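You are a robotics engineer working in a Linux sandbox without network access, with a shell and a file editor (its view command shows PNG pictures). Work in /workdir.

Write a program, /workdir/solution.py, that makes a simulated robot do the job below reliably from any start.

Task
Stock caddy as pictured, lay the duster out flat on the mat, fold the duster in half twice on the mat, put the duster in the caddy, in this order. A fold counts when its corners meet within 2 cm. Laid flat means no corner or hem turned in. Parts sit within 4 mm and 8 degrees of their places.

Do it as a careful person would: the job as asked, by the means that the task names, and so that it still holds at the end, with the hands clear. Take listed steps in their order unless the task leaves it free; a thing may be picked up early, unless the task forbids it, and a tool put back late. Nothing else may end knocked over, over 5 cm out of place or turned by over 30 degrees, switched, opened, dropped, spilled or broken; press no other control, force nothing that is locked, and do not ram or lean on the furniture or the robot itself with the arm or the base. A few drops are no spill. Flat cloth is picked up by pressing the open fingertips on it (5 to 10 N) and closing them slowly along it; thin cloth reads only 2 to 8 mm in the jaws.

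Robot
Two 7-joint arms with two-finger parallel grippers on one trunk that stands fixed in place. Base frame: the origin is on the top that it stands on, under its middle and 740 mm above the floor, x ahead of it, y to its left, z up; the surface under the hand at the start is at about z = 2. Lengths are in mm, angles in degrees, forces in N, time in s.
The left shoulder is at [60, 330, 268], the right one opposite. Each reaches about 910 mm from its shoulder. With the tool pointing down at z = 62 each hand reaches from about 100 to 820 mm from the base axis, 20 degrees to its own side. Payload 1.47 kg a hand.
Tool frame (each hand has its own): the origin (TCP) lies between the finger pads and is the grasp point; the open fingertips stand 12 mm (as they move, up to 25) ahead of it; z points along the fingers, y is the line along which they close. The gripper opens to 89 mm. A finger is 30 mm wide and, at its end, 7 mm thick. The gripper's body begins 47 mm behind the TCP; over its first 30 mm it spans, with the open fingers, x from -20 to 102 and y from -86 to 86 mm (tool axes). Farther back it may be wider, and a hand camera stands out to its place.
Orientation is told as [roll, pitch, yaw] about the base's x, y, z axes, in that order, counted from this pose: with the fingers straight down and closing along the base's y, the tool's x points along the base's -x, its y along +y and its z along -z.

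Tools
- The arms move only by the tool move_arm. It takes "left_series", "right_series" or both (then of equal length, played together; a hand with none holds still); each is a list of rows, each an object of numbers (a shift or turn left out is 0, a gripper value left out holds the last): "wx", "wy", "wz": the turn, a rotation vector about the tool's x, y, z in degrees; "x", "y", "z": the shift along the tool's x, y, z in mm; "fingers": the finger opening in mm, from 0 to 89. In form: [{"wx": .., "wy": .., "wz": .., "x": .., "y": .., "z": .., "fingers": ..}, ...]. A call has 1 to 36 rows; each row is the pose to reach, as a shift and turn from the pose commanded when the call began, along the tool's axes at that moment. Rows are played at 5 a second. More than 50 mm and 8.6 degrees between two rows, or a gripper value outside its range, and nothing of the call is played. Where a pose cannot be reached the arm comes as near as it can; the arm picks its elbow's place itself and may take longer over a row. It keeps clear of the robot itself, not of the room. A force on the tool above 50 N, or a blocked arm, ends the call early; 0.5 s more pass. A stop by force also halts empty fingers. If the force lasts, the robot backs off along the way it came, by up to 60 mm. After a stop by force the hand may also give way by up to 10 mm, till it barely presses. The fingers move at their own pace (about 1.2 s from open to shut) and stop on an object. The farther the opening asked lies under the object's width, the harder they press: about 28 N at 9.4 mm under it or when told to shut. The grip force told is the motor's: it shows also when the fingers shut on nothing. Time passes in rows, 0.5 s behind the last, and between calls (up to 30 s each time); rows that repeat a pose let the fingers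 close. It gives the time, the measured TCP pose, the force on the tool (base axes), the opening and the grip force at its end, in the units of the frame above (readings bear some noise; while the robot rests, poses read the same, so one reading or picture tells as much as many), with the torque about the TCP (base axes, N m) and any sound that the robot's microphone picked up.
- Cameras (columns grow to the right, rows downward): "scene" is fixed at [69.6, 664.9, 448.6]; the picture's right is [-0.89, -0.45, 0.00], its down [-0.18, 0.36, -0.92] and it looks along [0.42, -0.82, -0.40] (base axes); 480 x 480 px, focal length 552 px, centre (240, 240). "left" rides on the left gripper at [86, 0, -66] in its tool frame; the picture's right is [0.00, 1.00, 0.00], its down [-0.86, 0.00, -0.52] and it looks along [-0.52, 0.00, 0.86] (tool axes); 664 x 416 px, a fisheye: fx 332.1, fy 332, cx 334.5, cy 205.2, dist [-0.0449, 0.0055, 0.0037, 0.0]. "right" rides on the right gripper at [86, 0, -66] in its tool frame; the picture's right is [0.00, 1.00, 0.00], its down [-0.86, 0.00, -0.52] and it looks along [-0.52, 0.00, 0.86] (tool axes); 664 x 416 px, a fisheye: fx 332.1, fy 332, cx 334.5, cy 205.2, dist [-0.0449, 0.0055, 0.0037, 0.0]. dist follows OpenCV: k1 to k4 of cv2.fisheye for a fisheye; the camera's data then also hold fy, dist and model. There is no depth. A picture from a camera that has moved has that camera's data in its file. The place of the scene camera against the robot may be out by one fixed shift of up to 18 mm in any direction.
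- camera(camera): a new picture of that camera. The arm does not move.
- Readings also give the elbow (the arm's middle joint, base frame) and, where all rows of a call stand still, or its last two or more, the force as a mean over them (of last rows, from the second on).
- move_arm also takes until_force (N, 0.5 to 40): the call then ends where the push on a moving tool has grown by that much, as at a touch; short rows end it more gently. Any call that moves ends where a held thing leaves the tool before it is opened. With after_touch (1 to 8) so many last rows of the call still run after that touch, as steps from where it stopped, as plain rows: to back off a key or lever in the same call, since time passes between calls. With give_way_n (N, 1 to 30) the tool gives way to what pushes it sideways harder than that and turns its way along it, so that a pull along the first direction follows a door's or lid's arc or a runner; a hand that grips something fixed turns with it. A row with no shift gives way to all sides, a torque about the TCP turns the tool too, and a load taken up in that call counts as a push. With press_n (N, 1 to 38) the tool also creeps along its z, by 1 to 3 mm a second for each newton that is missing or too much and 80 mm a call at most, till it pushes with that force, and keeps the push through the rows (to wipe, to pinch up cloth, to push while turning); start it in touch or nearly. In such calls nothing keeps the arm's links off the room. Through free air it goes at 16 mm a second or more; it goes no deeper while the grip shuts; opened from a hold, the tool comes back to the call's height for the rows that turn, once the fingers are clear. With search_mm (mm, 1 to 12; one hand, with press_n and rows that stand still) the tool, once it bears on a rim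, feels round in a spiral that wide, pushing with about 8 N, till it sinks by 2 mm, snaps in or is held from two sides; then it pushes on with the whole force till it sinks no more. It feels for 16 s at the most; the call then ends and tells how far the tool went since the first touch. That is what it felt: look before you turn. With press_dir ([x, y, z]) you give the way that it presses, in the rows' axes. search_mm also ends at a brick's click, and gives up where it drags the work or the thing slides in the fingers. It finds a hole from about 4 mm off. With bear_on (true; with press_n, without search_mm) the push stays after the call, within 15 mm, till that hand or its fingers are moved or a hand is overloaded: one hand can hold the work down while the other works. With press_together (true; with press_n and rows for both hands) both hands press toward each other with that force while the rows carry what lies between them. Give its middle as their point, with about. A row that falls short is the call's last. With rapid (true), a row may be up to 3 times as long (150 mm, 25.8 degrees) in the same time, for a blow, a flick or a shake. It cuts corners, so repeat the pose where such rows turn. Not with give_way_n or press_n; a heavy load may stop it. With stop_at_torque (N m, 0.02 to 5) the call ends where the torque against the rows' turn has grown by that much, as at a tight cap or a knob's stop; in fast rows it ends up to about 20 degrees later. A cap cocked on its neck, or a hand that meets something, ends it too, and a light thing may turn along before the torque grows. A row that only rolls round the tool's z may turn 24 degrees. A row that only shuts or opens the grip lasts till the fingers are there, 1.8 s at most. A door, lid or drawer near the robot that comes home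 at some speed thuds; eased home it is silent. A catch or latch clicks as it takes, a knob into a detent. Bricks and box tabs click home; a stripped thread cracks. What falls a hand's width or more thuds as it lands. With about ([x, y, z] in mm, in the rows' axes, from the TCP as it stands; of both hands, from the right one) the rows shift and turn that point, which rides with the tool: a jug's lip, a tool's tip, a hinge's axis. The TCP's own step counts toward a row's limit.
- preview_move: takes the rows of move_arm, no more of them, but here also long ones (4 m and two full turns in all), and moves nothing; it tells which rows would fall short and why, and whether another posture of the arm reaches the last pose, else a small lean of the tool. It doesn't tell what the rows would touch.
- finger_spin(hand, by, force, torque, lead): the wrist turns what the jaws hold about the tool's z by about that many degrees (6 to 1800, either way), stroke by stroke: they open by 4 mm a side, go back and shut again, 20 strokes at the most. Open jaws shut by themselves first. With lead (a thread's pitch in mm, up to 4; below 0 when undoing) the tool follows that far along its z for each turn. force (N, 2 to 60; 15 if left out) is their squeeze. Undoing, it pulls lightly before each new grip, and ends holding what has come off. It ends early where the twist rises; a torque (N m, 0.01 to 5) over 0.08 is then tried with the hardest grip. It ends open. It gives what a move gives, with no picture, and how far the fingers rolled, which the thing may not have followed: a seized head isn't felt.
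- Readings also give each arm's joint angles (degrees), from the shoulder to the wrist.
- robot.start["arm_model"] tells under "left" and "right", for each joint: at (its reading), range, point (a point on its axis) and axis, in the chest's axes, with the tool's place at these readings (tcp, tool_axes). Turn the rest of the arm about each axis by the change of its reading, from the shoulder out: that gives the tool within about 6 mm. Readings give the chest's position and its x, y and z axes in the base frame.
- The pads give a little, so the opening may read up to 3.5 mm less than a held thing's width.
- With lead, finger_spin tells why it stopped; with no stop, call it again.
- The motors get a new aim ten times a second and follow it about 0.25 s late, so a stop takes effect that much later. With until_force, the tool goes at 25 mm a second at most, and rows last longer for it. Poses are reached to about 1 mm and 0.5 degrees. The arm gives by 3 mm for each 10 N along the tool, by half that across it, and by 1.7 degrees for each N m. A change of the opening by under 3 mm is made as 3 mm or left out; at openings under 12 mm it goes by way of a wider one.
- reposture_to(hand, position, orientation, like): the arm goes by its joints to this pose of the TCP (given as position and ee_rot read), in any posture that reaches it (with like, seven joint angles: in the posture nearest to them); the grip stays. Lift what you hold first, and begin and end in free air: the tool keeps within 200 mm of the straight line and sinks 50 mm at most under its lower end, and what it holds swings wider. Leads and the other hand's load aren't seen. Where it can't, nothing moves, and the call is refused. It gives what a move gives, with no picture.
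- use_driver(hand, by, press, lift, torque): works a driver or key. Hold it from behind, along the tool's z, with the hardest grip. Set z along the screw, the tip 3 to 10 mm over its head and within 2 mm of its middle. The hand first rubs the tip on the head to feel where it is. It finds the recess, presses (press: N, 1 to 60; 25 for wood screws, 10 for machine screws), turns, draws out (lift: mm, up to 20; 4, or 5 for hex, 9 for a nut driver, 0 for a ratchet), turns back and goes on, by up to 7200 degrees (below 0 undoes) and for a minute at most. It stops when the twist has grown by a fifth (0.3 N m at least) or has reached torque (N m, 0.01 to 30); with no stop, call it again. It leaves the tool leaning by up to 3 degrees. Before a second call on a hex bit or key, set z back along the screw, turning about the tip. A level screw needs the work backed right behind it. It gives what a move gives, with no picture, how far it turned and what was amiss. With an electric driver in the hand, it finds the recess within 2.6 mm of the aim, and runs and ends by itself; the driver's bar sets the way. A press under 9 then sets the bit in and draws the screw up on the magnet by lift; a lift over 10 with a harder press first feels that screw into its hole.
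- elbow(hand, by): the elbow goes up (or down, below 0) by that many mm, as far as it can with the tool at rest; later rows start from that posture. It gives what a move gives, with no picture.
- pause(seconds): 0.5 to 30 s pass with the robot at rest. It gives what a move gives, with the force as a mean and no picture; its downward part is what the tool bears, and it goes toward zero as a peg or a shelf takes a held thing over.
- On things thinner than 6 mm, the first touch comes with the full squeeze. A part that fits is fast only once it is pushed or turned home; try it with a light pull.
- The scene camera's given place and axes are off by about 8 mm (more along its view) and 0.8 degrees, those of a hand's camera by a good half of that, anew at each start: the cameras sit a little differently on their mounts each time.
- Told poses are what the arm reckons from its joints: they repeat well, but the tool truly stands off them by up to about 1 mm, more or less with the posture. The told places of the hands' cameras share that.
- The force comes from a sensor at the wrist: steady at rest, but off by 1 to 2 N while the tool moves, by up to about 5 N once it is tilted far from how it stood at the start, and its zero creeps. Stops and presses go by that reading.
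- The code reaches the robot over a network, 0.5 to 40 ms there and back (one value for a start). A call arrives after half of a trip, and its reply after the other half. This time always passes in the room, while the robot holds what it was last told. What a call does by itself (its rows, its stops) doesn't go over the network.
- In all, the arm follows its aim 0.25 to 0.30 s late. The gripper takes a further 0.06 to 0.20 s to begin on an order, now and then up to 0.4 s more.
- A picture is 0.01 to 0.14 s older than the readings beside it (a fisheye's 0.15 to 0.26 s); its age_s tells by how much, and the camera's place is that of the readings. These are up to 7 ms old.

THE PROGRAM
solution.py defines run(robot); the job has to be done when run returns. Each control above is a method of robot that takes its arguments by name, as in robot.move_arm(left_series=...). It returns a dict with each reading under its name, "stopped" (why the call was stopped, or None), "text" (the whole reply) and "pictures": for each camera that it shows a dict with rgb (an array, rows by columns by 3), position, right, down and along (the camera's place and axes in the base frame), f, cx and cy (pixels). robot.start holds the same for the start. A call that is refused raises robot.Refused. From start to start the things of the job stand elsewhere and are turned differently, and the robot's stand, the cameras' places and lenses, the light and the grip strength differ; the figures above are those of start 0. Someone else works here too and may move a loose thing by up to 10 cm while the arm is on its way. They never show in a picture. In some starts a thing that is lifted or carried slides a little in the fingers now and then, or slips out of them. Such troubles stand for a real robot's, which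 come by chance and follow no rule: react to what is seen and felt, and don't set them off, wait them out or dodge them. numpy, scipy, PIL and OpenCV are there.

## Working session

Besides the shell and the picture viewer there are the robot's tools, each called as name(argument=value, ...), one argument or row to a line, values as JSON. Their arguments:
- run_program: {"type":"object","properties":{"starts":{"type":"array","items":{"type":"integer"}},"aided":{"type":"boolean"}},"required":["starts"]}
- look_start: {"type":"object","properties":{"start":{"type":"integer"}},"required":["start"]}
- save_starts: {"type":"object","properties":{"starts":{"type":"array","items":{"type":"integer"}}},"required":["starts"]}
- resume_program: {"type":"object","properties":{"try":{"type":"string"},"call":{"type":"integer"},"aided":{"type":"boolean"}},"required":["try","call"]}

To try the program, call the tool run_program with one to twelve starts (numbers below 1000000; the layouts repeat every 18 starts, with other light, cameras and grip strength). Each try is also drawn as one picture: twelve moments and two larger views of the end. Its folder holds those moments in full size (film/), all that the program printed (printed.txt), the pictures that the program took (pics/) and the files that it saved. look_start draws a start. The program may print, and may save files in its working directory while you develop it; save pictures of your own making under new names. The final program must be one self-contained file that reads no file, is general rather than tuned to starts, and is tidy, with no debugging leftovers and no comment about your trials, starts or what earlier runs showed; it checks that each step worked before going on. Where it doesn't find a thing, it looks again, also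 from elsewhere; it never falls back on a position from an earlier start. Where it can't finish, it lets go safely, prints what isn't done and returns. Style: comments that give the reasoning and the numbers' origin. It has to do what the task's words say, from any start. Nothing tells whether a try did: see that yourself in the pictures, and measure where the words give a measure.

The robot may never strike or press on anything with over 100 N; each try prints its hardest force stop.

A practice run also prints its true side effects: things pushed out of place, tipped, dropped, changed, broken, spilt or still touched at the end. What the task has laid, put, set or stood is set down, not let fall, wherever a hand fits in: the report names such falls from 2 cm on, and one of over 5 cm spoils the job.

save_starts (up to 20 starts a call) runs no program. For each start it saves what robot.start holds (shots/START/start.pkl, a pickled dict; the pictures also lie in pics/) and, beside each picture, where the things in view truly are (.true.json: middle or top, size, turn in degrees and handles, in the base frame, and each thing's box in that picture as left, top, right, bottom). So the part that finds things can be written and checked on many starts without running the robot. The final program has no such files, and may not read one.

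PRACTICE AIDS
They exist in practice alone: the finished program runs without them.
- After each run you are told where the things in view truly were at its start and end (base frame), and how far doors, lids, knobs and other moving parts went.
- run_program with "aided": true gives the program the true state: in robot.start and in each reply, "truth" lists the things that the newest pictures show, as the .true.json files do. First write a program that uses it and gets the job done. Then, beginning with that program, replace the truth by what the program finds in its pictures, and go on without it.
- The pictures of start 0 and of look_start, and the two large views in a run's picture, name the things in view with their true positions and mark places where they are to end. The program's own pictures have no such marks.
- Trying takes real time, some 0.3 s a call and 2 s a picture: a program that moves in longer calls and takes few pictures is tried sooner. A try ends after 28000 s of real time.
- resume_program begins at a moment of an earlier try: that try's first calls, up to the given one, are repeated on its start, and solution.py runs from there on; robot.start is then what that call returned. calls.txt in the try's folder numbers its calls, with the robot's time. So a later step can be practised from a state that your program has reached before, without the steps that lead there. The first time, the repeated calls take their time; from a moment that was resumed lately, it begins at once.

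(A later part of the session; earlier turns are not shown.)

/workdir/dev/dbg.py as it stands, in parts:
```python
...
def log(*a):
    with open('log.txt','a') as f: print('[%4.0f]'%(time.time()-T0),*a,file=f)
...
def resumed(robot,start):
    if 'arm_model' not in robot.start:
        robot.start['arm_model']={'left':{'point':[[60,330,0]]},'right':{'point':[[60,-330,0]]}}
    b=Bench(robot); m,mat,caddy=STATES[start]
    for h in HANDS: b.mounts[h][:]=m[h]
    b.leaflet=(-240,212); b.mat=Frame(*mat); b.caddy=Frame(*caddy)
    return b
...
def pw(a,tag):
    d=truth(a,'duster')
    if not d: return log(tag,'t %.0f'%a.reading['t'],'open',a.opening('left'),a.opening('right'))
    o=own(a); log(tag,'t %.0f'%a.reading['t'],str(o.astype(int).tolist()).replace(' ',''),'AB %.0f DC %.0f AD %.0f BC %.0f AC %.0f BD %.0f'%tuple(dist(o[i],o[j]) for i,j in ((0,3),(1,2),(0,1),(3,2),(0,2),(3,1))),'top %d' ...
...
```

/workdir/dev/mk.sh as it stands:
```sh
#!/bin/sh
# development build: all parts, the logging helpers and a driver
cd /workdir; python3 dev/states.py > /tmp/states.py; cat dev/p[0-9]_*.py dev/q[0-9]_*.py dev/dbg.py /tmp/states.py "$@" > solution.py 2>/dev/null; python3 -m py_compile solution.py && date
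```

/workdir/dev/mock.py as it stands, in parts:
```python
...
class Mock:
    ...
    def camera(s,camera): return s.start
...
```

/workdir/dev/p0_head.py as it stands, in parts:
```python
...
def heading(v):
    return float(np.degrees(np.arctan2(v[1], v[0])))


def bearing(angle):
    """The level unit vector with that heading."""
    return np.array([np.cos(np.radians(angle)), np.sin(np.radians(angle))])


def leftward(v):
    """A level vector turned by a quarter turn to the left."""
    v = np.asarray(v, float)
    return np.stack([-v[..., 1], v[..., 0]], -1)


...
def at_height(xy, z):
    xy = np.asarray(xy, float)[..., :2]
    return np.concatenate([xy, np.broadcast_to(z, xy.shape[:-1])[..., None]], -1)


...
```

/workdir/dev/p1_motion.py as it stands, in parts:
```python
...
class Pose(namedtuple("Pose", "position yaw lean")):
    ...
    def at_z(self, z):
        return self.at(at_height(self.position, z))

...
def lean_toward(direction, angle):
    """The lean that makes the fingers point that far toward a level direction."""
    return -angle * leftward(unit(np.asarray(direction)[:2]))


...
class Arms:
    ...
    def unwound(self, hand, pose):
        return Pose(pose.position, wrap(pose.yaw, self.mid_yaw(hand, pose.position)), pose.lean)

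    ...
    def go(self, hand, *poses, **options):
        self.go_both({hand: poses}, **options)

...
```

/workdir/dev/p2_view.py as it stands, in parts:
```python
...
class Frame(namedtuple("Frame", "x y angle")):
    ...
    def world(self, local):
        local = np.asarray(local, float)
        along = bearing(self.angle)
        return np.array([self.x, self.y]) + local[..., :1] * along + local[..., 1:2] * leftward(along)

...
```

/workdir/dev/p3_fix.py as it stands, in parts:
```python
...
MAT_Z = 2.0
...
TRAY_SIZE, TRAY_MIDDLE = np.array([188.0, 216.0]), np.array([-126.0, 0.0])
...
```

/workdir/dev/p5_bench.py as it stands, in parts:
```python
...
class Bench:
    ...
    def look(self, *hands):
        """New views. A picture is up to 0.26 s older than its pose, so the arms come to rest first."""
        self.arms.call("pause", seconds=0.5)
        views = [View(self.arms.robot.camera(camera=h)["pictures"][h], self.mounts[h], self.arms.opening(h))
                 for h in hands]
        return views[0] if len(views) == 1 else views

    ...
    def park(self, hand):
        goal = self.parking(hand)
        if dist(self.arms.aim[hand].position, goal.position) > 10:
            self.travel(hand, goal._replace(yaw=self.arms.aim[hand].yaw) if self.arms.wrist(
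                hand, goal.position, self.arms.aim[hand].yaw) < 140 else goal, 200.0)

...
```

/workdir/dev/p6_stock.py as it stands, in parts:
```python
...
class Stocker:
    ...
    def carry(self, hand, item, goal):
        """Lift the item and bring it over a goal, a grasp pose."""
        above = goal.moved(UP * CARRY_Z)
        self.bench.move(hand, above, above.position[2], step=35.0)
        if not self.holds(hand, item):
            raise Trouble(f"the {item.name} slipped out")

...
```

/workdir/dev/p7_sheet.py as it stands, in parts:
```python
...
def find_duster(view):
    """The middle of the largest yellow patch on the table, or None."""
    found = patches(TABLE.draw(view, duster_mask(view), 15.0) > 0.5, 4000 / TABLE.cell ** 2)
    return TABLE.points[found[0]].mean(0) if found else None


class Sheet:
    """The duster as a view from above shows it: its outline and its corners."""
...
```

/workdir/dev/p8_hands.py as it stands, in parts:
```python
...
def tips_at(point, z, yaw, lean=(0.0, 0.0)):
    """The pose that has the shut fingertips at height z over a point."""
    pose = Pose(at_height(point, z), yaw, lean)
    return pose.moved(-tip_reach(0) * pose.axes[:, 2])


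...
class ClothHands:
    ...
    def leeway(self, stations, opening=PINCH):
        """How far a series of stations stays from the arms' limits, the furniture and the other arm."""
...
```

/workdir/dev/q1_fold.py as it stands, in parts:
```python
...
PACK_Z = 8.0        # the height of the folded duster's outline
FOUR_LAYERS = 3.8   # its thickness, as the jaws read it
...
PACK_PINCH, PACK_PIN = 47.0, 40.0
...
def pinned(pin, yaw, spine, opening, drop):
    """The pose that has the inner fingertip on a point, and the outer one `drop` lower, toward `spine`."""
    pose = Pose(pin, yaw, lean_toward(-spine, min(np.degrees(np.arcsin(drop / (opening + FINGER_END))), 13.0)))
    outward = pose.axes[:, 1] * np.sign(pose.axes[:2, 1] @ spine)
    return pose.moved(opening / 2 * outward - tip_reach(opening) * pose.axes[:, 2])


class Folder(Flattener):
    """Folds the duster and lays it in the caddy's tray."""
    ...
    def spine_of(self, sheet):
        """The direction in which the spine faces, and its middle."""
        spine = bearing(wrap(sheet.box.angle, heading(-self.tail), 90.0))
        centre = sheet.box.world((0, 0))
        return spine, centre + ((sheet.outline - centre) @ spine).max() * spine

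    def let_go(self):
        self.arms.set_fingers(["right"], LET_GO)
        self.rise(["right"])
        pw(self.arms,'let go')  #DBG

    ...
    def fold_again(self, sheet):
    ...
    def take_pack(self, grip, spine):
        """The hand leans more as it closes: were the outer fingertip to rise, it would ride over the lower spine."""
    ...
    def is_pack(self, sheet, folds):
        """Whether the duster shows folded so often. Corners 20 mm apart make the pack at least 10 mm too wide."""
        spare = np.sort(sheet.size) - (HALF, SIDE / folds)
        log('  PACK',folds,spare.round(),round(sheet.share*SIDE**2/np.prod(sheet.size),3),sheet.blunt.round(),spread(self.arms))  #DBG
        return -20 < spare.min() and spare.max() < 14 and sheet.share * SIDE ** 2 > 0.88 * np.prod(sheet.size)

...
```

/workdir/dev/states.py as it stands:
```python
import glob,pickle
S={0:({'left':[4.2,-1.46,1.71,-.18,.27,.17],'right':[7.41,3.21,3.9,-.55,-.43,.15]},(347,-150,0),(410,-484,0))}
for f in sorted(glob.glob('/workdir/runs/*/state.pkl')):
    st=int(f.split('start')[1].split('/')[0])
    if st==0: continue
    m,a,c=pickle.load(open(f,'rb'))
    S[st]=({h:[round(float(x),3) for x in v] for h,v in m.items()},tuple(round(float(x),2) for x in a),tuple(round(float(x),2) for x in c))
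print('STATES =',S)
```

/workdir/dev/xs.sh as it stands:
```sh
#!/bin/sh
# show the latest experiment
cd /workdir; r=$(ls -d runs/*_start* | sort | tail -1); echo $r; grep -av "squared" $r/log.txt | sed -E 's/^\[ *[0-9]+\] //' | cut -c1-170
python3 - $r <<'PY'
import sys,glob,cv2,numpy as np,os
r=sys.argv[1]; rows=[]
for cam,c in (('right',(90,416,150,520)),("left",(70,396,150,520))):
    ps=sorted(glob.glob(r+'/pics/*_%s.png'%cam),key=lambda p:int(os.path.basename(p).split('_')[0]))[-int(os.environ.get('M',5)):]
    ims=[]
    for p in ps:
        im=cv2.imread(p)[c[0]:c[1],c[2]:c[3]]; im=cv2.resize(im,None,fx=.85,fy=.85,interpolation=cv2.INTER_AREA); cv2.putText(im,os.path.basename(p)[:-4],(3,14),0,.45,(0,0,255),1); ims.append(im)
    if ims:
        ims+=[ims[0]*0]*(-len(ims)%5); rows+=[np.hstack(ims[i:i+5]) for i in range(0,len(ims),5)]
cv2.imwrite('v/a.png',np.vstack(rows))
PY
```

View /workdir/v/a.png

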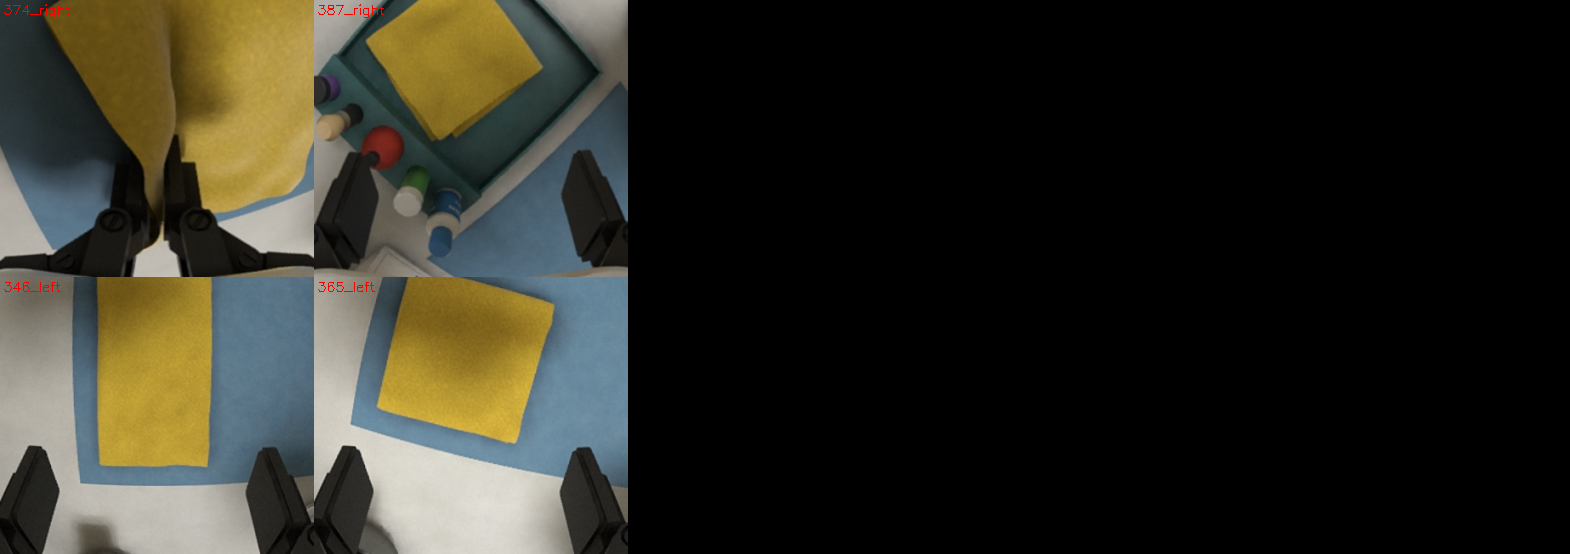

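```bash
cd /workdir; cat > dev/x8.py <<'EOF'
def drive(robot):
    global PACK_PIN
    b=resumed(robot,11); b.leaflet=(-240,196); f=Folder(b); a=b.arms
    v=b.look('left'); s=Sheet(v,find_duster(v),PACK_Z); pw(a,'start')
    f.tail=np.array([0.,-1]); f.longer_end=np.array([1.,0]); b.relocate_caddy=lambda:0
    s=f.fold_again(s); f.is_pack(s,2); b.park('left')
    PACK_PIN=38.
    spine,middle=f.spine_of(s); point=middle+8*np.sign(f.corner_end@leftward(spine))*leftward(spine)
    edge=((s.outline-point)@spine)[np.abs((s.outline-point)@leftward(spine))<15].max()
    pin=at_height(point+(edge-PACK_PIN)*spine,MAT_Z+FOUR_LAYERS)
    grip=a.unwound('right',pinned(pin,heading(spine)+90,spine,PACK_PINCH,FOUR_LAYERS))
    f.take_pack(grip,spine)
    tray=b.caddy.world(TRAY_MIDDLE); L=90.; p=pin[:2].copy(); h=heading(spine); h0=h; poses=[]
    def put(p,h,z,lean=15): poses.append({'right':tips_at(p,z,grip.yaw+h-h0,lean_toward(-bearing(h),lean))})
    p=p+10*bearing(h); put(p,h,20)
    for k in range(18):
        ds=np.radians(10)*L/np.sin(np.radians(68)); p=p+ds*bearing(h-5-68); h-=10; put(p,h,20)
    log('pivot end',p,h,'tray',tray,'leeway',f.leeway(poses,0.))
    f.carry(poses[:10],step=10.); pw(a,'quarter'); a.robot.camera(camera='right'); f.carry(poses[10:],step=10.); pw(a,'half'); a.robot.camera(camera='right')
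    poses=[]; rim=tray[1]+108; end=tray[1]-108+14+PACK_PIN
    put(np.array([tray[0]+8,rim+25]),h,60); put(np.array([tray[0]+8,rim-45]),h,58); put(np.array([tray[0]+8,rim-100]),h,30); put(np.array([tray[0]+8,end+15]),h,15); put(np.array([tray[0]+8,end]),h,14)
    log('leeway',f.leeway(poses,0.))
    f.carry(poses[:2],step=12.); pw(a,'rim'); a.robot.camera(camera='right'); f.carry(poses[2:3],step=10.); pw(a,'in'); f.carry(poses[3:],step=8.); f.let_go()
    a.go('right',a.aim['right'].at_z(190.)); s=f.look(tray,300.,PACK_Z+2); f.is_pack(s,2)
EOF
sh dev/mk.sh dev/x8.py; sed -n 1,248p dev/p1_motion.py
```

```text
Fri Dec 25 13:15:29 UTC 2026
# ---------------------------------------------------------------------------------------------
# Poses and motion
# ---------------------------------------------------------------------------------------------

TOOL_DOWN = np.diag([-1.0, 1.0, -1.0])    # the tool's axes at roll = pitch = yaw = 0
CAMERA_AT = np.array([86.0, 0.0, -66.0])  # a hand camera in its tool frame
CAMERA_TILT = 31.0                        # it looks this far across the tool's z
ROW_TURN = 8.0                            # a row may turn 8.6 degrees
WRIST_RANGE = 165.0                       # the last joint ends at 175 degrees
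OPEN = 89.0
# From the arm model: the sixth joint lies 247 mm behind the TCP and 76 mm aside, toward the base,
# and the elbow's range lets it be 139 to 648 mm from the shoulder.
WRIST_BEHIND, WRIST_OFFSET, STRETCH = 247.0, 76.0, (135.0, 640.0)
SHOULDER_Z, UPPER_ARM, FOREARM = 268.0, 298.0, 351.0


class Pose(namedtuple("Pose", "position yaw lean")):
    """A tool pose: fingers down, turned by yaw, then leant by a level rotation vector."""

    def __new__(cls, position, yaw, lean=(0.0, 0.0)):
        return super().__new__(cls, np.array(position, float), float(yaw), np.array(lean, float))

    @property
    def axes(self):
        return turn([*self.lean, 0.0]) @ turn([0.0, 0.0, self.yaw]) @ TOOL_DOWN

    @classmethod
    def from_axes(cls, position, axes):
        pivot = np.cross(-UP, axes[:, 2])
        angle = np.degrees(np.arctan2(np.linalg.norm(pivot), -axes[2, 2]))
        lean = angle * unit(pivot)
        return cls(position, heading(-(turn(-lean) @ axes)[:, 0]), lean[:2])

    def moved(self, shift):
        return Pose(self.position + shift, self.yaw, self.lean)

    def at(self, position):
        return Pose(position, self.yaw, self.lean)

    def at_z(self, z):
        return self.at(at_height(self.position, z))

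    def toward(self, other, share):
        return Pose(*(a + share * (b - a) for a, b in zip(self, other)))


def lean_toward(direction, angle):
    """The lean that makes the fingers point that far toward a level direction."""
    return -angle * leftward(unit(np.asarray(direction)[:2]))


def camera_pose(camera, yaw, tilt=CAMERA_TILT):
    """The tool pose that puts its camera at a point; with the full tilt it looks straight down."""
    pose = Pose(camera, yaw, lean_toward(bearing(yaw), -tilt))
    return pose.moved(-pose.axes @ CAMERA_AT)


def tip_reach(opening):
    """How far the fingertips stand ahead of the TCP: 12 when open, 25 when shut, along an arc."""
    return float(np.interp(opening, [0, 20, 40, 60, 75, 89], [25.0, 24.5, 23.0, 20.0, 16.5, 12.0]))


class Arms:
    """Both arms, driven by absolute poses; keeps the newest readings."""

    def __init__(self, robot):
        self.robot = robot
        self.reading = dict(robot.start)
        self.stopped = None
        self.base = {h: np.array(robot.start["arm_model"][h]["point"][0][:2]) for h in HANDS}
        self.aim = {h: self.pose(h) for h in HANDS}  # the pose last commanded, which rows count from

    def call(self, control, **arguments):
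        if time.time()-T0>CAP: raise TimeUp  #DBG
        try:
            reply = getattr(self.robot, control)(**arguments)
        except self.robot.Refused as why:
            raise Trouble(f"{control} was refused: {why}") from None
        self.reading.update(reply)
        self.stopped = reply["stopped"]
        return reply

    def opening(self, hand):
        return self.reading[hand + "_opening"]

    def squeeze(self, hand):
        return self.reading[hand + "_finger_force"]

    def force(self, hand):
        return np.array(self.reading[hand + "_force"])

    def torque(self, hand):
        return np.array(self.reading[hand + "_ft_torque"])

    def radius(self, hand, point):
        return dist(point[:2], self.base[hand])

    def mid_yaw(self, hand, point):
        """The yaw that has the last joint in mid-range: the camera faces away from the arm's base."""
        return heading(point[:2] - self.base[hand]) + (180.0 if hand == "left" else -180.0)

    def wrist(self, hand, point, yaw):
        """About how far from its middle the last joint stands at such a pose."""
        return abs(wrap(yaw - self.mid_yaw(hand, np.asarray(point))))

    def stretch(self, hand, pose):
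        """How far the upright arm's sixth joint is from its shoulder."""
        flange = pose.position - WRIST_BEHIND * pose.axes[:, 2]
        return float(np.hypot(self.radius(hand, flange) - WRIST_OFFSET, flange[2] - SHOULDER_Z))

    def ease(self, hand, pose):
        """How far a pose is from the limits of the upright arm, in mm or degrees; below 0 it is beyond one."""
        flange, stretch = pose.position - WRIST_BEHIND * pose.axes[:, 2], self.stretch(hand, pose)
        return min(self.radius(hand, flange) - 160, stretch - STRETCH[0], STRETCH[1] - stretch,
                   WRIST_RANGE - self.wrist(hand, flange, pose.yaw))

    def drawn_in(self, hand, pose):
        """The pose, moved toward the arm's base as far as it takes to reach it at its height."""
        inward = at_height(unit(self.base[hand] - pose.position[:2]), 0.0)
        while self.stretch(hand, pose) > STRETCH[1] and self.radius(hand, pose.position) > 400:
            pose = pose.moved(3 * inward)
        return pose

    def spheres(self, hand, pose):
        """Middles and radii of spheres round the upright arm; the joints' housings stand out sideways."""
        shoulder = at_height(self.base[hand], SHOULDER_Z)
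        flange = pose.position - WRIST_BEHIND * pose.axes[:, 2]
        outward = at_height(unit((flange - shoulder)[:2]), 0.0)
        wrist = flange - WRIST_OFFSET * unit(outward - pose.axes[:, 2] * (outward @ pose.axes[:, 2]))
        stretch, line = dist(wrist, shoulder), unit(wrist - shoulder)
        along = np.clip((stretch ** 2 + UPPER_ARM ** 2 - FOREARM ** 2) / (2 * stretch), -UPPER_ARM, UPPER_ARM)
        elbow = shoulder + along * line + np.sqrt(UPPER_ARM ** 2 - along ** 2) * np.cross(line, np.cross(UP, outward))
        middles = [*np.linspace(shoulder, shoulder - UP * 200, 3), *np.linspace(shoulder, elbow, 4)[1:],
                   *np.linspace(elbow, wrist, 5)[1:], *np.linspace(flange, pose.position, 4),
                   *(pose.position + pose.axes @ part for part in (CAMERA_AT, (0, 45, -50), (0, -45, -50)))]
        return np.array(middles), np.array([140, 65, 65, 100, 100, 110, 70, 70, 70, 90, 55, 55, 55, 30, 35, 40, 40])

    def gap(self, **poses):
        """The room between the arms, with the hands at these poses or else where they are."""
        (a, ra), (b, rb) = (self.spheres(h, poses.get(h, self.aim[h])) for h in HANDS)
        return float((np.linalg.norm(a[:, None] - b, axis=2) - ra[:, None] - rb).min())

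    def pose(self, hand):
        """The measured pose. Its yaw counts whole turns, so that no move winds past the wrist's stop."""
        axes = Rotation.from_euler("xyz", self.reading[hand + "_ee_rot"], degrees=True).as_matrix()
        pose = Pose.from_axes(self.reading[hand + "_position"], axes @ TOOL_DOWN)
        joint = self.reading[hand + "_joint angles"][6] * (1 if hand == "left" else -1)
        return Pose(pose.position, wrap(pose.yaw, self.mid_yaw(hand, pose.position) + joint), pose.lean)

    def unwound(self, hand, pose):
        return Pose(pose.position, wrap(pose.yaw, self.mid_yaw(hand, pose.position)), pose.lean)

    def rows(self, hand, poses, fingers=None):
        now = self.aim[hand]
        back = now.axes.T
        rows = []
        for pose in poses:
            shift = back @ (pose.position - now.position)
            twist = Rotation.from_matrix(back @ pose.axes).as_rotvec(degrees=True)
            row = dict(zip(("x", "y", "z", "wx", "wy", "wz"), map(float, (*shift, *twist))))
            rows.append(row if fingers is None else dict(row, fingers=float(fingers)))
        return rows

    def follow(self, paths, step=45.0, fingers=None, **options):
        """Move through way poses, {hand: [pose, ...]}, `step` mm a row; two hands keep in step."""
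        tracks = {h: [self.aim[h]] for h in paths}
        for goals in zip(*paths.values()):
            legs = {h: (tracks[h][-1], self.unwound(h, goal)) for h, goal in zip(paths, goals)}
            count = int(np.ceil(max(max(
                dist(a.position, b.position) / step,
                np.hypot(b.yaw - a.yaw, dist(a.lean, b.lean) * 1.1) / ROW_TURN, 0.01)
                for a, b in legs.values())))
            for h, (a, b) in legs.items():
                tracks[h] += [a.toward(b, k / count) for k in range(1, count + 1)]
        tracks = {h: track[1:] for h, track in tracks.items()}
        while True:
            # A call has 36 rows at most, and its turn must stay under half a revolution.
            count = min(36, *(len(track) for track in tracks.values()))
            while any(abs(track[count - 1].yaw - track[0].yaw) > 150 for track in tracks.values()):
                count -= 1
            series = {h + "_series": self.rows(h, track[:count], fingers) for h, track in tracks.items()}
            self.call("move_arm", **series, **options)
            ends = {h: track[count - 1] for h, track in tracks.items()}
            tracks = {h: track[count:] for h, track in tracks.items()}
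            self.track_aims(ends)
            if self.stopped or any(self.missed(h, end) for h, end in ends.items()):
                return False
            if not any(tracks.values()):
                return True

    def track_aims(self, goals):
        """The arm ends up to 1 mm beside its aim, at random; so trust the goal, unless it gave up on it."""
        for hand, goal in goals.items():
            now = self.pose(hand)
            goal = Pose(goal.position, wrap(goal.yaw, now.yaw), goal.lean)
            off = self.stopped or dist(now.position, goal.position) > 4 or self.missed(hand, goal)
            self.aim[hand] = goal.toward(now, 1.0 if off else 0.2)

    def missed(self, hand, goal):
        now = self.pose(hand)
        twist = np.degrees(Rotation.from_matrix(now.axes.T @ goal.axes).magnitude())
        return dist(now.position, goal.position) > 8 or twist > 4

    def go(self, hand, *poses, **options):
        self.go_both({hand: poses}, **options)

    def go_both(self, paths, **options):
        if not self.follow(paths, **options):
            raise Trouble(f"{' and '.join(paths)} hand did not arrive: {self.stopped or 'out of reach'}")

    def can_reach(self, hand, *poses):
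        """Ask the robot whether the way through these poses is open to the arm."""
        track = [self.aim[hand]]
        for pose in poses:
            a, b = track[-1], self.unwound(hand, pose)
            count = int(abs(b.yaw - a.yaw) // 60) + 1
            track += [a.toward(b, k / count) for k in range(1, count + 1)]
        reply = self.robot.preview_move(**{hand + "_series": self.rows(hand, track[1:])})
        return "fall short" not in reply["text"]

    def square_up(self, hand, tolerance=30.0):
        """Undo the elbow's drift, which brings joints to their stops and swings the wrist toward the other arm."""
        joints, pose = self.reading[hand + "_joint angles"], self.aim[hand]
        if max(abs(joints[2]), abs(joints[4])) > tolerance:
            side = 1 if hand == "left" else -1
            upright = [-side * heading(pose.position[:2] - self.base[hand]), 0.0, 0.0, joints[3], 0.0, joints[5],
                       side * (pose.yaw - self.mid_yaw(hand, pose.position))]
            angles = Rotation.from_matrix(pose.axes @ TOOL_DOWN).as_euler("xyz", degrees=True)
            t=self.reading['t']  #DBG
            try:
                self.call("reposture_to", hand=hand, position=pose.position.tolist(), orientation=angles.tolist(),
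                          like=[float(angle) for angle in upright])
            except Trouble as why:
                log(why)  #DBG
                return
            show(self,hand,'squared from %s in %.1f'%(np.round(joints),self.reading['t']-t))  #DBG
            self.track_aims({hand: pose})

    def set_fingers(self, hands, opening, **options):
        self.call("move_arm", **{h + "_series": [{"fingers": float(opening)}] for h in hands}, **options)

    def press(self, rows, force, **options):
        """Play rows, {hand: [row, ...]}, while the tools press along their z; they end where that took them."""
        reply = self.call("move_arm", **{h + "_series": rows[h] for h in rows}, press_n=force, **options)
        self.aim.update({h: self.pose(h) for h in rows})
        return reply
```

resume_program(
  try="062_start11",
  call=297,
  aided=true,
)

```text
start 11: the program ran to its end; ended at 630 s after 21 calls; force stops 0; side effects: none; picture: runs/081_start11/film.png
truly, at the start (base frame, mm): screen spray middle [361.0, 156.0, 58.0], turned 170.0 degrees; swab tube middle [501.0, 218.0, 45.0], turned -132.0 degrees; air blower middle [475.0, 103.0, 54.0], turned -172.0 degrees; keyboard brush middle [462.0, 329.0, 48.0], turned 70.0 degrees; putty pot middle [610.0, 136.0, 30.0], turned -42.0 degrees; duster middle [212.0, 166.0, 19.0], its own corners [[318.0, 201.0, 17.0], [274.0, 137.0, 19.0], [102.0, 106.0, 1.0], [194.0, 235.0, 1.0]], 24% lying open; mat top [347.0, -150.0, 2.0], turned -90.0 degrees; caddy top [288.0, -475.0, 4.0], turned -90.0 degrees; leaflet middle [637.0, -175.0, 133.0], turned -89.0 degrees; red t-shirt middle [348.0, 587.0, 30.0], its own corners (two of the hem, then the upper outer ends) [[313.0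, 598.0, 2.0], [323.0, 656.0, 2.0], [304.0, 619.0, 23.0], [383.0, 587.0, 2.0]], the middle of its top edge [381.0, 651.0, 2.0], 21% lying open
truly, at the end (base frame, mm): screen spray middle [415.0, -386.0, 62.0], turned 140.0 degrees; swab tube middle [415.0, -428.0, 49.0], turned -161.0 degrees; air blower middle [414.0, -478.0, 58.0], turned 158.0 degrees; keyboard brush middle [415.0, -526.0, 52.0], turned 41.0 degrees; putty pot middle [414.0, -568.0, 34.0], turned -95.0 degrees; duster middle [269.0, -70.0, 7.0], its own corners [[198.0, -132.0, 2.0], [209.0, -136.0, 2.0], [201.0, -137.0, 8.0], [201.0, -127.0, 11.0]], 27% lying open; mat top [347.0, -150.0, 2.0], turned -90.0 degrees; caddy top [288.0, -475.0, 4.0], turned -90.0 degrees; caddy middle [317.0, -475.0, 15.0], turned -90.0 degrees; black plug middle [339.0, -779.0, 6.0], turned -90.0 degrees
```

```bash
cd /workdir; M=5 sh dev/xs.sh
```

```text
runs/081_start11
clock 13:15:44
start t 577 [[202,-138,7],[211,-137,7],[485,-134,6],[476,-137,4]] AB 274 DC 274 AD 9 BC 10 AC 283 BD 265 top 18 0.5 open 88.9 21.6
SWING (-1, -1, 15) [{'r': ([460, -14, 27], 0)}, {'r': ([222, -5, 37], -180)}]
pinched [2.5] from [12.2] t 604 [[202,-136,7],[210,-136,7],[482,-142,6],[473,-144,4]] AB 271 DC 272 AD 8 BC 9 AC 280 BD 263 top 20 0.49 open 88.9 2.5
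let go t 616 [[198,-132,2],[209,-136,2],[201,-137,8],[201,-127,11]] AB 11 DC 10 AD 12 BC 10 AC 8 BD 15 top 20 0.27 open 88.9 21.6
LOOK 0.25 t 626 [[198,-132,2],[209,-136,2],[201,-137,8],[201,-127,11]] AB 11 DC 10 AD 12 BC 10 AC 8 BD 15 top 20 0.27 open 88.9 21.6
    False [135. 133. 134. 133.] [4. 4. 3. 5.] 3.0 SSSS [271. -71.   0.] [138. 137.] [0.4, 0.5, 0.7, 1.1]
  PACK 2 [0. 1.] 0.989 [4. 4. 3. 5.] SPREAD 15 xy 12
CRASH Traceback (most recent call last):
  File "solution.py", line 2386, in run
    try: drive(robot)
         ~~~~~^^^^^^^
  File "solution.py", line 2415, in drive
    f.take_pack(grip,spine)
    ~~~~~~~~~~~^^^^^^^^^^^^
  File "solution.py", line 2274, in take_pack
    self.level(self.approach(grip, PACK_PINCH, ()), PACK_PINCH)
               ~~~~~~~~~~~~~^^^^^^^^^^^^^^^^^^^^^^
  File "solution.py", line 1573, in approach
    for hand in set(HANDS) - set(station):
                             ~~~^^^^^^^^^
TypeError: unhashable type: 'numpy.ndarray'
```

View /workdir/v/a.png

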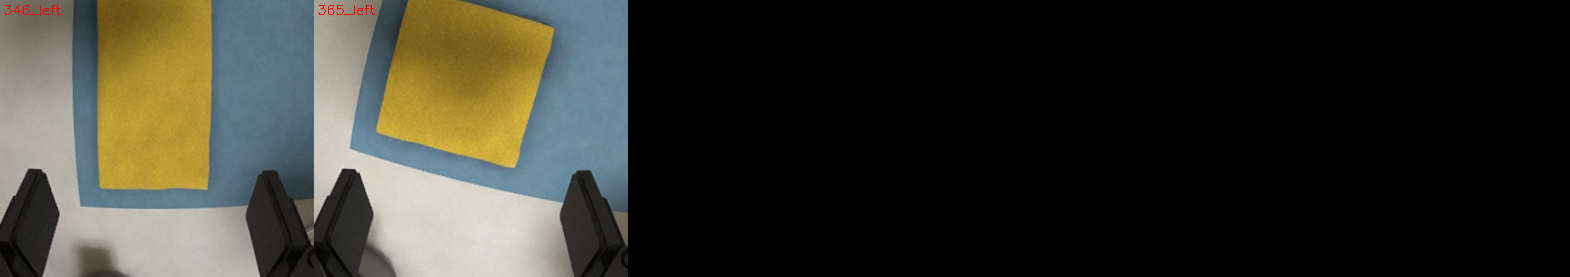

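```bash
cd /workdir; sed -i "s/f.take_pack(grip,spine)/f.take_pack({'right':grip},spine)/" dev/x8.py; sh dev/mk.sh dev/x8.py
```

```text
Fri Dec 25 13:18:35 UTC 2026
```

resume_program(
  try="062_start11",
  call=297,
  aided=true,
)

```text
start 11: the program ran to its end; ended at 690 s after 46 calls; force stops 0; side effects: none; picture: runs/082_start11/film.png
truly, at the start (base frame, mm): screen spray middle [361.0, 156.0, 58.0], turned 170.0 degrees; swab tube middle [501.0, 218.0, 45.0], turned -132.0 degrees; air blower middle [475.0, 103.0, 54.0], turned -172.0 degrees; keyboard brush middle [462.0, 329.0, 48.0], turned 70.0 degrees; putty pot middle [610.0, 136.0, 30.0], turned -42.0 degrees; duster middle [212.0, 166.0, 19.0], its own corners [[318.0, 201.0, 17.0], [274.0, 137.0, 19.0], [102.0, 106.0, 1.0], [194.0, 235.0, 1.0]], 24% lying open; mat top [347.0, -150.0, 2.0], turned -90.0 degrees; caddy top [288.0, -475.0, 4.0], turned -90.0 degrees; leaflet middle [637.0, -175.0, 133.0], turned -89.0 degrees; red t-shirt middle [348.0, 587.0, 30.0], its own corners (two of the hem, then the upper outer ends) [[313.0, 598.0, 2.0], [323.0, 656.0, 2.0], [304.0, 619.0, 23.0], [383.0, 587.0, 2.0]], the middle of its top edge [381.0, 651.0, 2.0], 21% lying open
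truly, at the end (base frame, mm): screen spray middle [415.0, -386.0, 62.0], turned 140.0 degrees; swab tube middle [415.0, -428.0, 49.0], turned -161.0 degrees; air blower middle [414.0, -478.0, 58.0], turned 158.0 degrees; keyboard brush middle [415.0, -526.0, 52.0], turned 41.0 degrees; putty pot middle [414.0, -568.0, 34.0], turned -95.0 degrees; duster middle [298.0, -496.0, 17.0], its own corners [[374.0, -441.0, 5.0], [354.0, -430.0, 13.0], [259.0, -457.0, 45.0], [283.0, -485.0, 36.0]], 20% lying open; mat top [347.0, -150.0, 2.0], turned -90.0 degrees; caddy top [288.0, -475.0, 4.0], turned -90.0 degrees; caddy middle [317.0, -475.0, 15.0], turned -90.0 degrees; red t-shirt middle [348.0, 587.0, 30.0], its own corners (two of the hem, then the upper outer ends) [[313.0, 598.0, 2.0], [323.0, 656.0, 2.0], [304.0, 619.0, 23.0], [383.0, 587.0, 2.0]], the middle of its top edge [381.0, 651.0, 2.0], 21% lying open; black plug middle [339.0, -779.0, 6.0], turned -90.0 degrees; leaflet middle [637.0, -175.0, 133.0], turned -89.0 degrees; black video lead middle [264.0, -825.0, 3.0]
```

```bash
cd /workdir; M=5 sh dev/xs.sh
```

```text
runs/082_start11
clock 13:18:50
start t 577 [[202,-138,7],[211,-137,7],[485,-134,6],[476,-137,4]] AB 274 DC 274 AD 9 BC 10 AC 283 BD 265 top 18 0.5 open 88.9 21.6
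SWING (-1, -1, 15) [{'r': ([460, -14, 27], 0)}, {'r': ([222, -5, 37], -180)}]
pinched [2.5] from [13.3] t 604 [[202,-137,7],[210,-137,7],[481,-142,5],[472,-144,4]] AB 270 DC 271 AD 8 BC 9 AC 279 BD 262 top 19 0.49 open 88.9 2.5
let go t 616 [[196,-130,3],[209,-136,4],[202,-137,10],[203,-127,11]] AB 11 DC 9 AD 14 BC 10 AC 12 BD 13 top 21 0.27 open 88.9 21.6
LOOK 0.25 t 626 [[196,-130,3],[209,-136,4],[202,-137,10],[203,-127,11]] AB 11 DC 9 AD 14 BC 10 AC 12 BD 13 top 21 0.27 open 88.9 21.6
    False [135. 132. 134. 132.] [4. 4. 5. 6.] 3.3 SSSS [270. -70.  -1.] [137. 139.] [0.4, 0.5, 1.3, 1.4]
  PACK 2 [0. 2.] 0.975 [4. 4. 5. 6.] SPREAD 14 xy 14
  level r0.2
gathered T [-0.15  0.1  -0.02] t=644.6 right [264.2, -33.5, 28.5] [13.1, 0.4, 178.9] F [2.7, 1.6, 6.3] open 6.5 20.5 q [47, 9, 10, 141, -13, 40, 70] 
spine drop 3.6 t 646 [[191,-131,2],[204,-137,3],[198,-137,9],[198,-129,10]] AB 11 DC 8 AD 14 BC 8 AC 12 BD 12 top 42 0.22 open 88.9 5.8
pivot end [ 332.62 -211.55] -90.81843566894531 tray [ 287.57 -475.36] leeway -1.5124298306126605
quarter t 650 [[301,-11,2],[292,-24,4],[295,-17,10],[303,-18,11]] AB 12 DC 10 AD 16 BC 8 AC 12 BD 14 top 52 0.22 open 88.9 4.7
half t 665 [[427,-269,15],[428,-257,7],[428,-231,4],[416,-259,16]] AB 15 DC 26 AD 14 BC 33 AC 40 BD 15 top 55 0.18 open 88.9 4.7
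leeway -11.247035586856242
rim t 677 [[268,-395,58],[274,-376,59],[241,-368,26],[265,-395,55]] AB 4 DC 47 AD 20 BC 46 AC 50 BD 21 top 97 0.11 open 88.9 4.3
in t 679 [[379,-389,5],[364,-378,10],[244,-404,25],[273,-438,34]] AB 120 DC 124 AD 19 BC 46 AC 137 BD 112 top 68 0.17 open 88.9 4.3
let go t 684 [[374,-441,5],[354,-430,13],[259,-457,44],[283,-485,36]] AB 106 DC 104 AD 24 BC 38 AC 122 BD 93 top 50 0.2 open 88.9 21.6
LOOK 0.20 t 690 [[374,-441,5],[354,-430,13],[259,-457,45],[283,-485,36]] AB 106 DC 104 AD 24 BC 38 AC 123 BD 93 top 50 0.2 open 88.9 88.9
    False [119.  96. 124. 111.] [21. 16. 26. 15.] 13.3 .... [ 308. -496.  -11.] [118. 146.] [1.4, 1.6, 2.6, 3.1]
  PACK 2 [-19.   9.] 0.872 [21. 16. 26. 15.] SPREAD 123 xy 116
```

View /workdir/v/a.png

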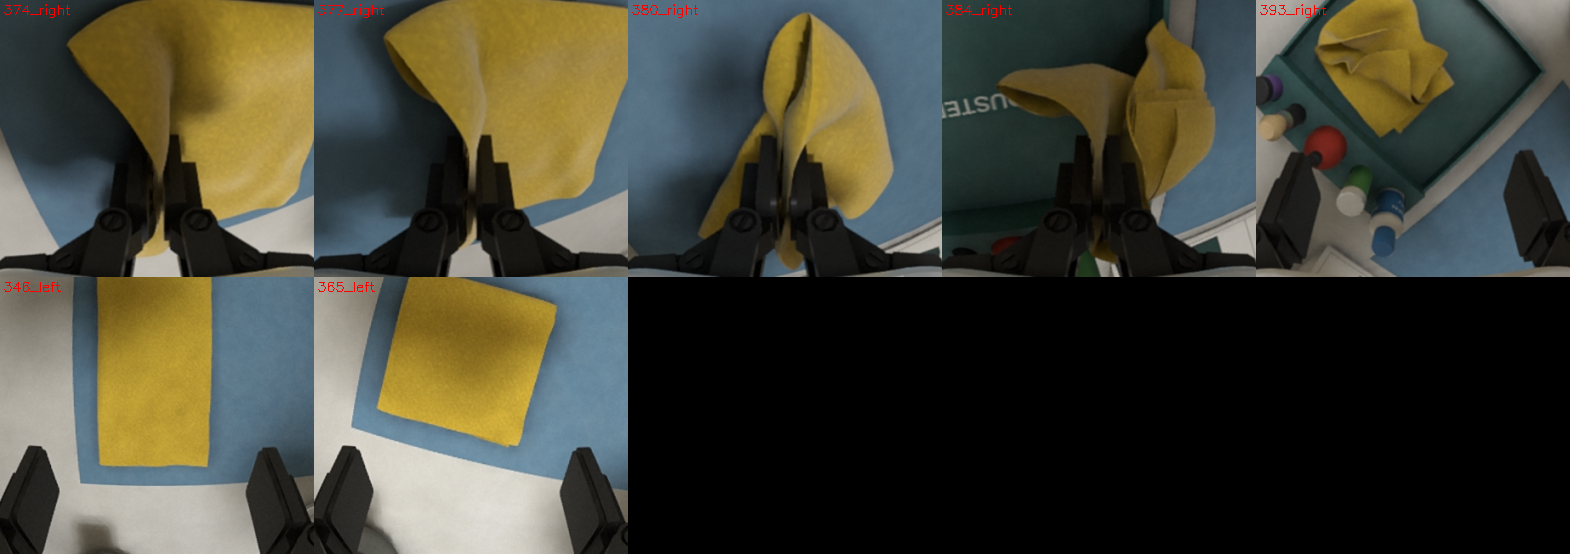

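```bash
cd /workdir; sed -i "s/pinned(pin,heading(spine)+90,/pinned(pin,heading(spine)-90,/" dev/x8.py; sh dev/mk.sh dev/x8.py
```

```text
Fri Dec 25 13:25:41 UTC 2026
```

resume_program(
  try="062_start11",
  call=297,
  aided=true,
)

```text
start 11: the program ran to its end; ended at 675 s after 45 calls; force stops 0; side effects: none; picture: runs/083_start11/film.png
truly, at the start (base frame, mm): screen spray middle [361.0, 156.0, 58.0], turned 170.0 degrees; swab tube middle [501.0, 218.0, 45.0], turned -132.0 degrees; air blower middle [475.0, 103.0, 54.0], turned -172.0 degrees; keyboard brush middle [462.0, 329.0, 48.0], turned 70.0 degrees; putty pot middle [610.0, 136.0, 30.0], turned -42.0 degrees; duster middle [212.0, 166.0, 19.0], its own corners [[318.0, 201.0, 17.0], [274.0, 137.0, 19.0], [102.0, 106.0, 1.0], [194.0, 235.0, 1.0]], 24% lying open; mat top [347.0, -150.0, 2.0], turned -90.0 degrees; caddy top [288.0, -475.0, 4.0], turned -90.0 degrees; leaflet middle [637.0, -175.0, 133.0], turned -89.0 degrees; red t-shirt middle [348.0, 587.0, 30.0], its own corners (two of the hem, then the upper outer ends) [[313.0, 598.0, 2.0], [323.0, 656.0, 2.0], [304.0, 619.0, 23.0], [383.0, 587.0, 2.0]], the middle of its top edge [381.0, 651.0, 2.0], 21% lying open
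truly, at the end (base frame, mm): screen spray middle [415.0, -386.0, 62.0], turned 140.0 degrees; swab tube middle [415.0, -428.0, 49.0], turned -161.0 degrees; air blower middle [414.0, -478.0, 58.0], turned 158.0 degrees; keyboard brush middle [415.0, -526.0, 52.0], turned 41.0 degrees; putty pot middle [414.0, -568.0, 34.0], turned -95.0 degrees; duster middle [297.0, -496.0, 10.0], its own corners [[372.0, -439.0, 7.0], [360.0, -432.0, 8.0], [369.0, -437.0, 13.0], [371.0, -443.0, 14.0]], 26% lying open; mat top [347.0, -150.0, 2.0], turned -90.0 degrees; caddy top [288.0, -475.0, 4.0], turned -90.0 degrees; caddy middle [317.0, -475.0, 15.0], turned -90.0 degrees; black plug middle [339.0, -779.0, 6.0], turned -90.0 degrees; black video lead middle [264.0, -825.0, 3.0]; black plug middle [339.0, -871.0, 6.0], turned -90.0 degrees
```

```bash
cd /workdir; M=5 sh dev/xs.sh
```

```text
runs/083_start11
clock 13:25:57
start t 577 [[202,-138,7],[211,-137,7],[485,-134,6],[476,-137,4]] AB 274 DC 274 AD 9 BC 10 AC 283 BD 265 top 18 0.5 open 88.9 21.6
SWING (-1, -1, 15) [{'r': ([460, -14, 27], 0)}, {'r': ([222, -5, 37], -180)}]
pinched [2.5] from [13.0] t 603 [[203,-136,8],[211,-136,7],[484,-141,5],[474,-143,4]] AB 271 DC 273 AD 8 BC 10 AC 281 BD 263 top 19 0.49 open 88.9 2.5
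let go t 616 [[199,-131,3],[210,-135,2],[200,-137,8],[201,-126,10]] AB 9 DC 12 AD 12 BC 11 AC 8 BD 15 top 21 0.27 open 88.9 21.6
LOOK 0.25 t 625 [[199,-131,3],[210,-135,2],[200,-137,8],[201,-126,10]] AB 9 DC 12 AD 12 BC 11 AC 8 BD 15 top 21 0.27 open 88.9 21.6
    False [135. 133. 133. 134.] [4. 4. 4. 5.] 3.0 SSSS [271. -70.   0.] [138. 138.] [0.3, 0.6, 0.7, 1.2]
  PACK 2 [1. 1.] 0.979 [4. 4. 4. 5.] SPREAD 15 xy 13
  level r0.0
gathered T [-0.15  0.08 -0.02] t=648.5 right [264.3, -32.5, 29.5] [-13.1, -0.4, -0.2] F [2.7, 2.5, 7.7] open 7.2 19.8 q [61, 9, -2, 141, -10, 40, -112] 
spine drop 3.4 t 650 [[198,-136,2],[209,-140,2],[200,-139,8],[199,-131,10]] AB 9 DC 11 AD 12 BC 8 AC 7 BD 16 top 43 0.22 open 88.9 6.5
pivot end [ 335.49 -210.56] -90.0 tray [ 287.57 -475.36] leeway 41.49394496273203
quarter t 654 [[294,-17,3],[289,-27,2],[291,-20,9],[298,-18,11]] AB 9 DC 10 AD 11 BC 8 AC 7 BD 16 top 51 0.22 open 88.9 4.7
half t 658 [[408,-118,3],[398,-114,2],[405,-115,9],[406,-123,11]] AB 10 DC 10 AD 11 BC 8 AC 7 BD 15 top 56 0.22 open 88.9 4.7
leeway -6.009407168335734
rim t 663 [[369,-334,5],[358,-330,2],[366,-330,10],[368,-334,14]] AB 9 DC 11 AD 12 BC 6 AC 7 BD 16 top 93 0.2 open 88.9 4.7
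in t 665 [[370,-379,7],[358,-373,8],[366,-376,12],[368,-384,14]] AB 9 DC 9 AD 13 BC 8 AC 7 BD 16 top 66 0.22 open 88.9 4.7
let go t 670 [[372,-439,7],[360,-432,8],[369,-437,13],[371,-443,14]] AB 8 DC 11 AD 14 BC 6 AC 7 BD 17 top 36 0.26 open 88.9 21.6
LOOK 0.26 t 675 [[372,-439,7],[360,-432,8],[369,-437,13],[371,-443,14]] AB 8 DC 11 AD 14 BC 6 AC 7 BD 17 top 36 0.26 open 88.9 88.9
    False [138. 137. 135. 135.] [2. 8. 7. 8.] 5.4 SSSS [ 295. -500.   -5.] [141. 143.] [0.5, 1.0, 1.2, 1.3]
  PACK 2 [4. 6.] 0.956 [2. 8. 7. 8.] SPREAD 17 xy 16
```

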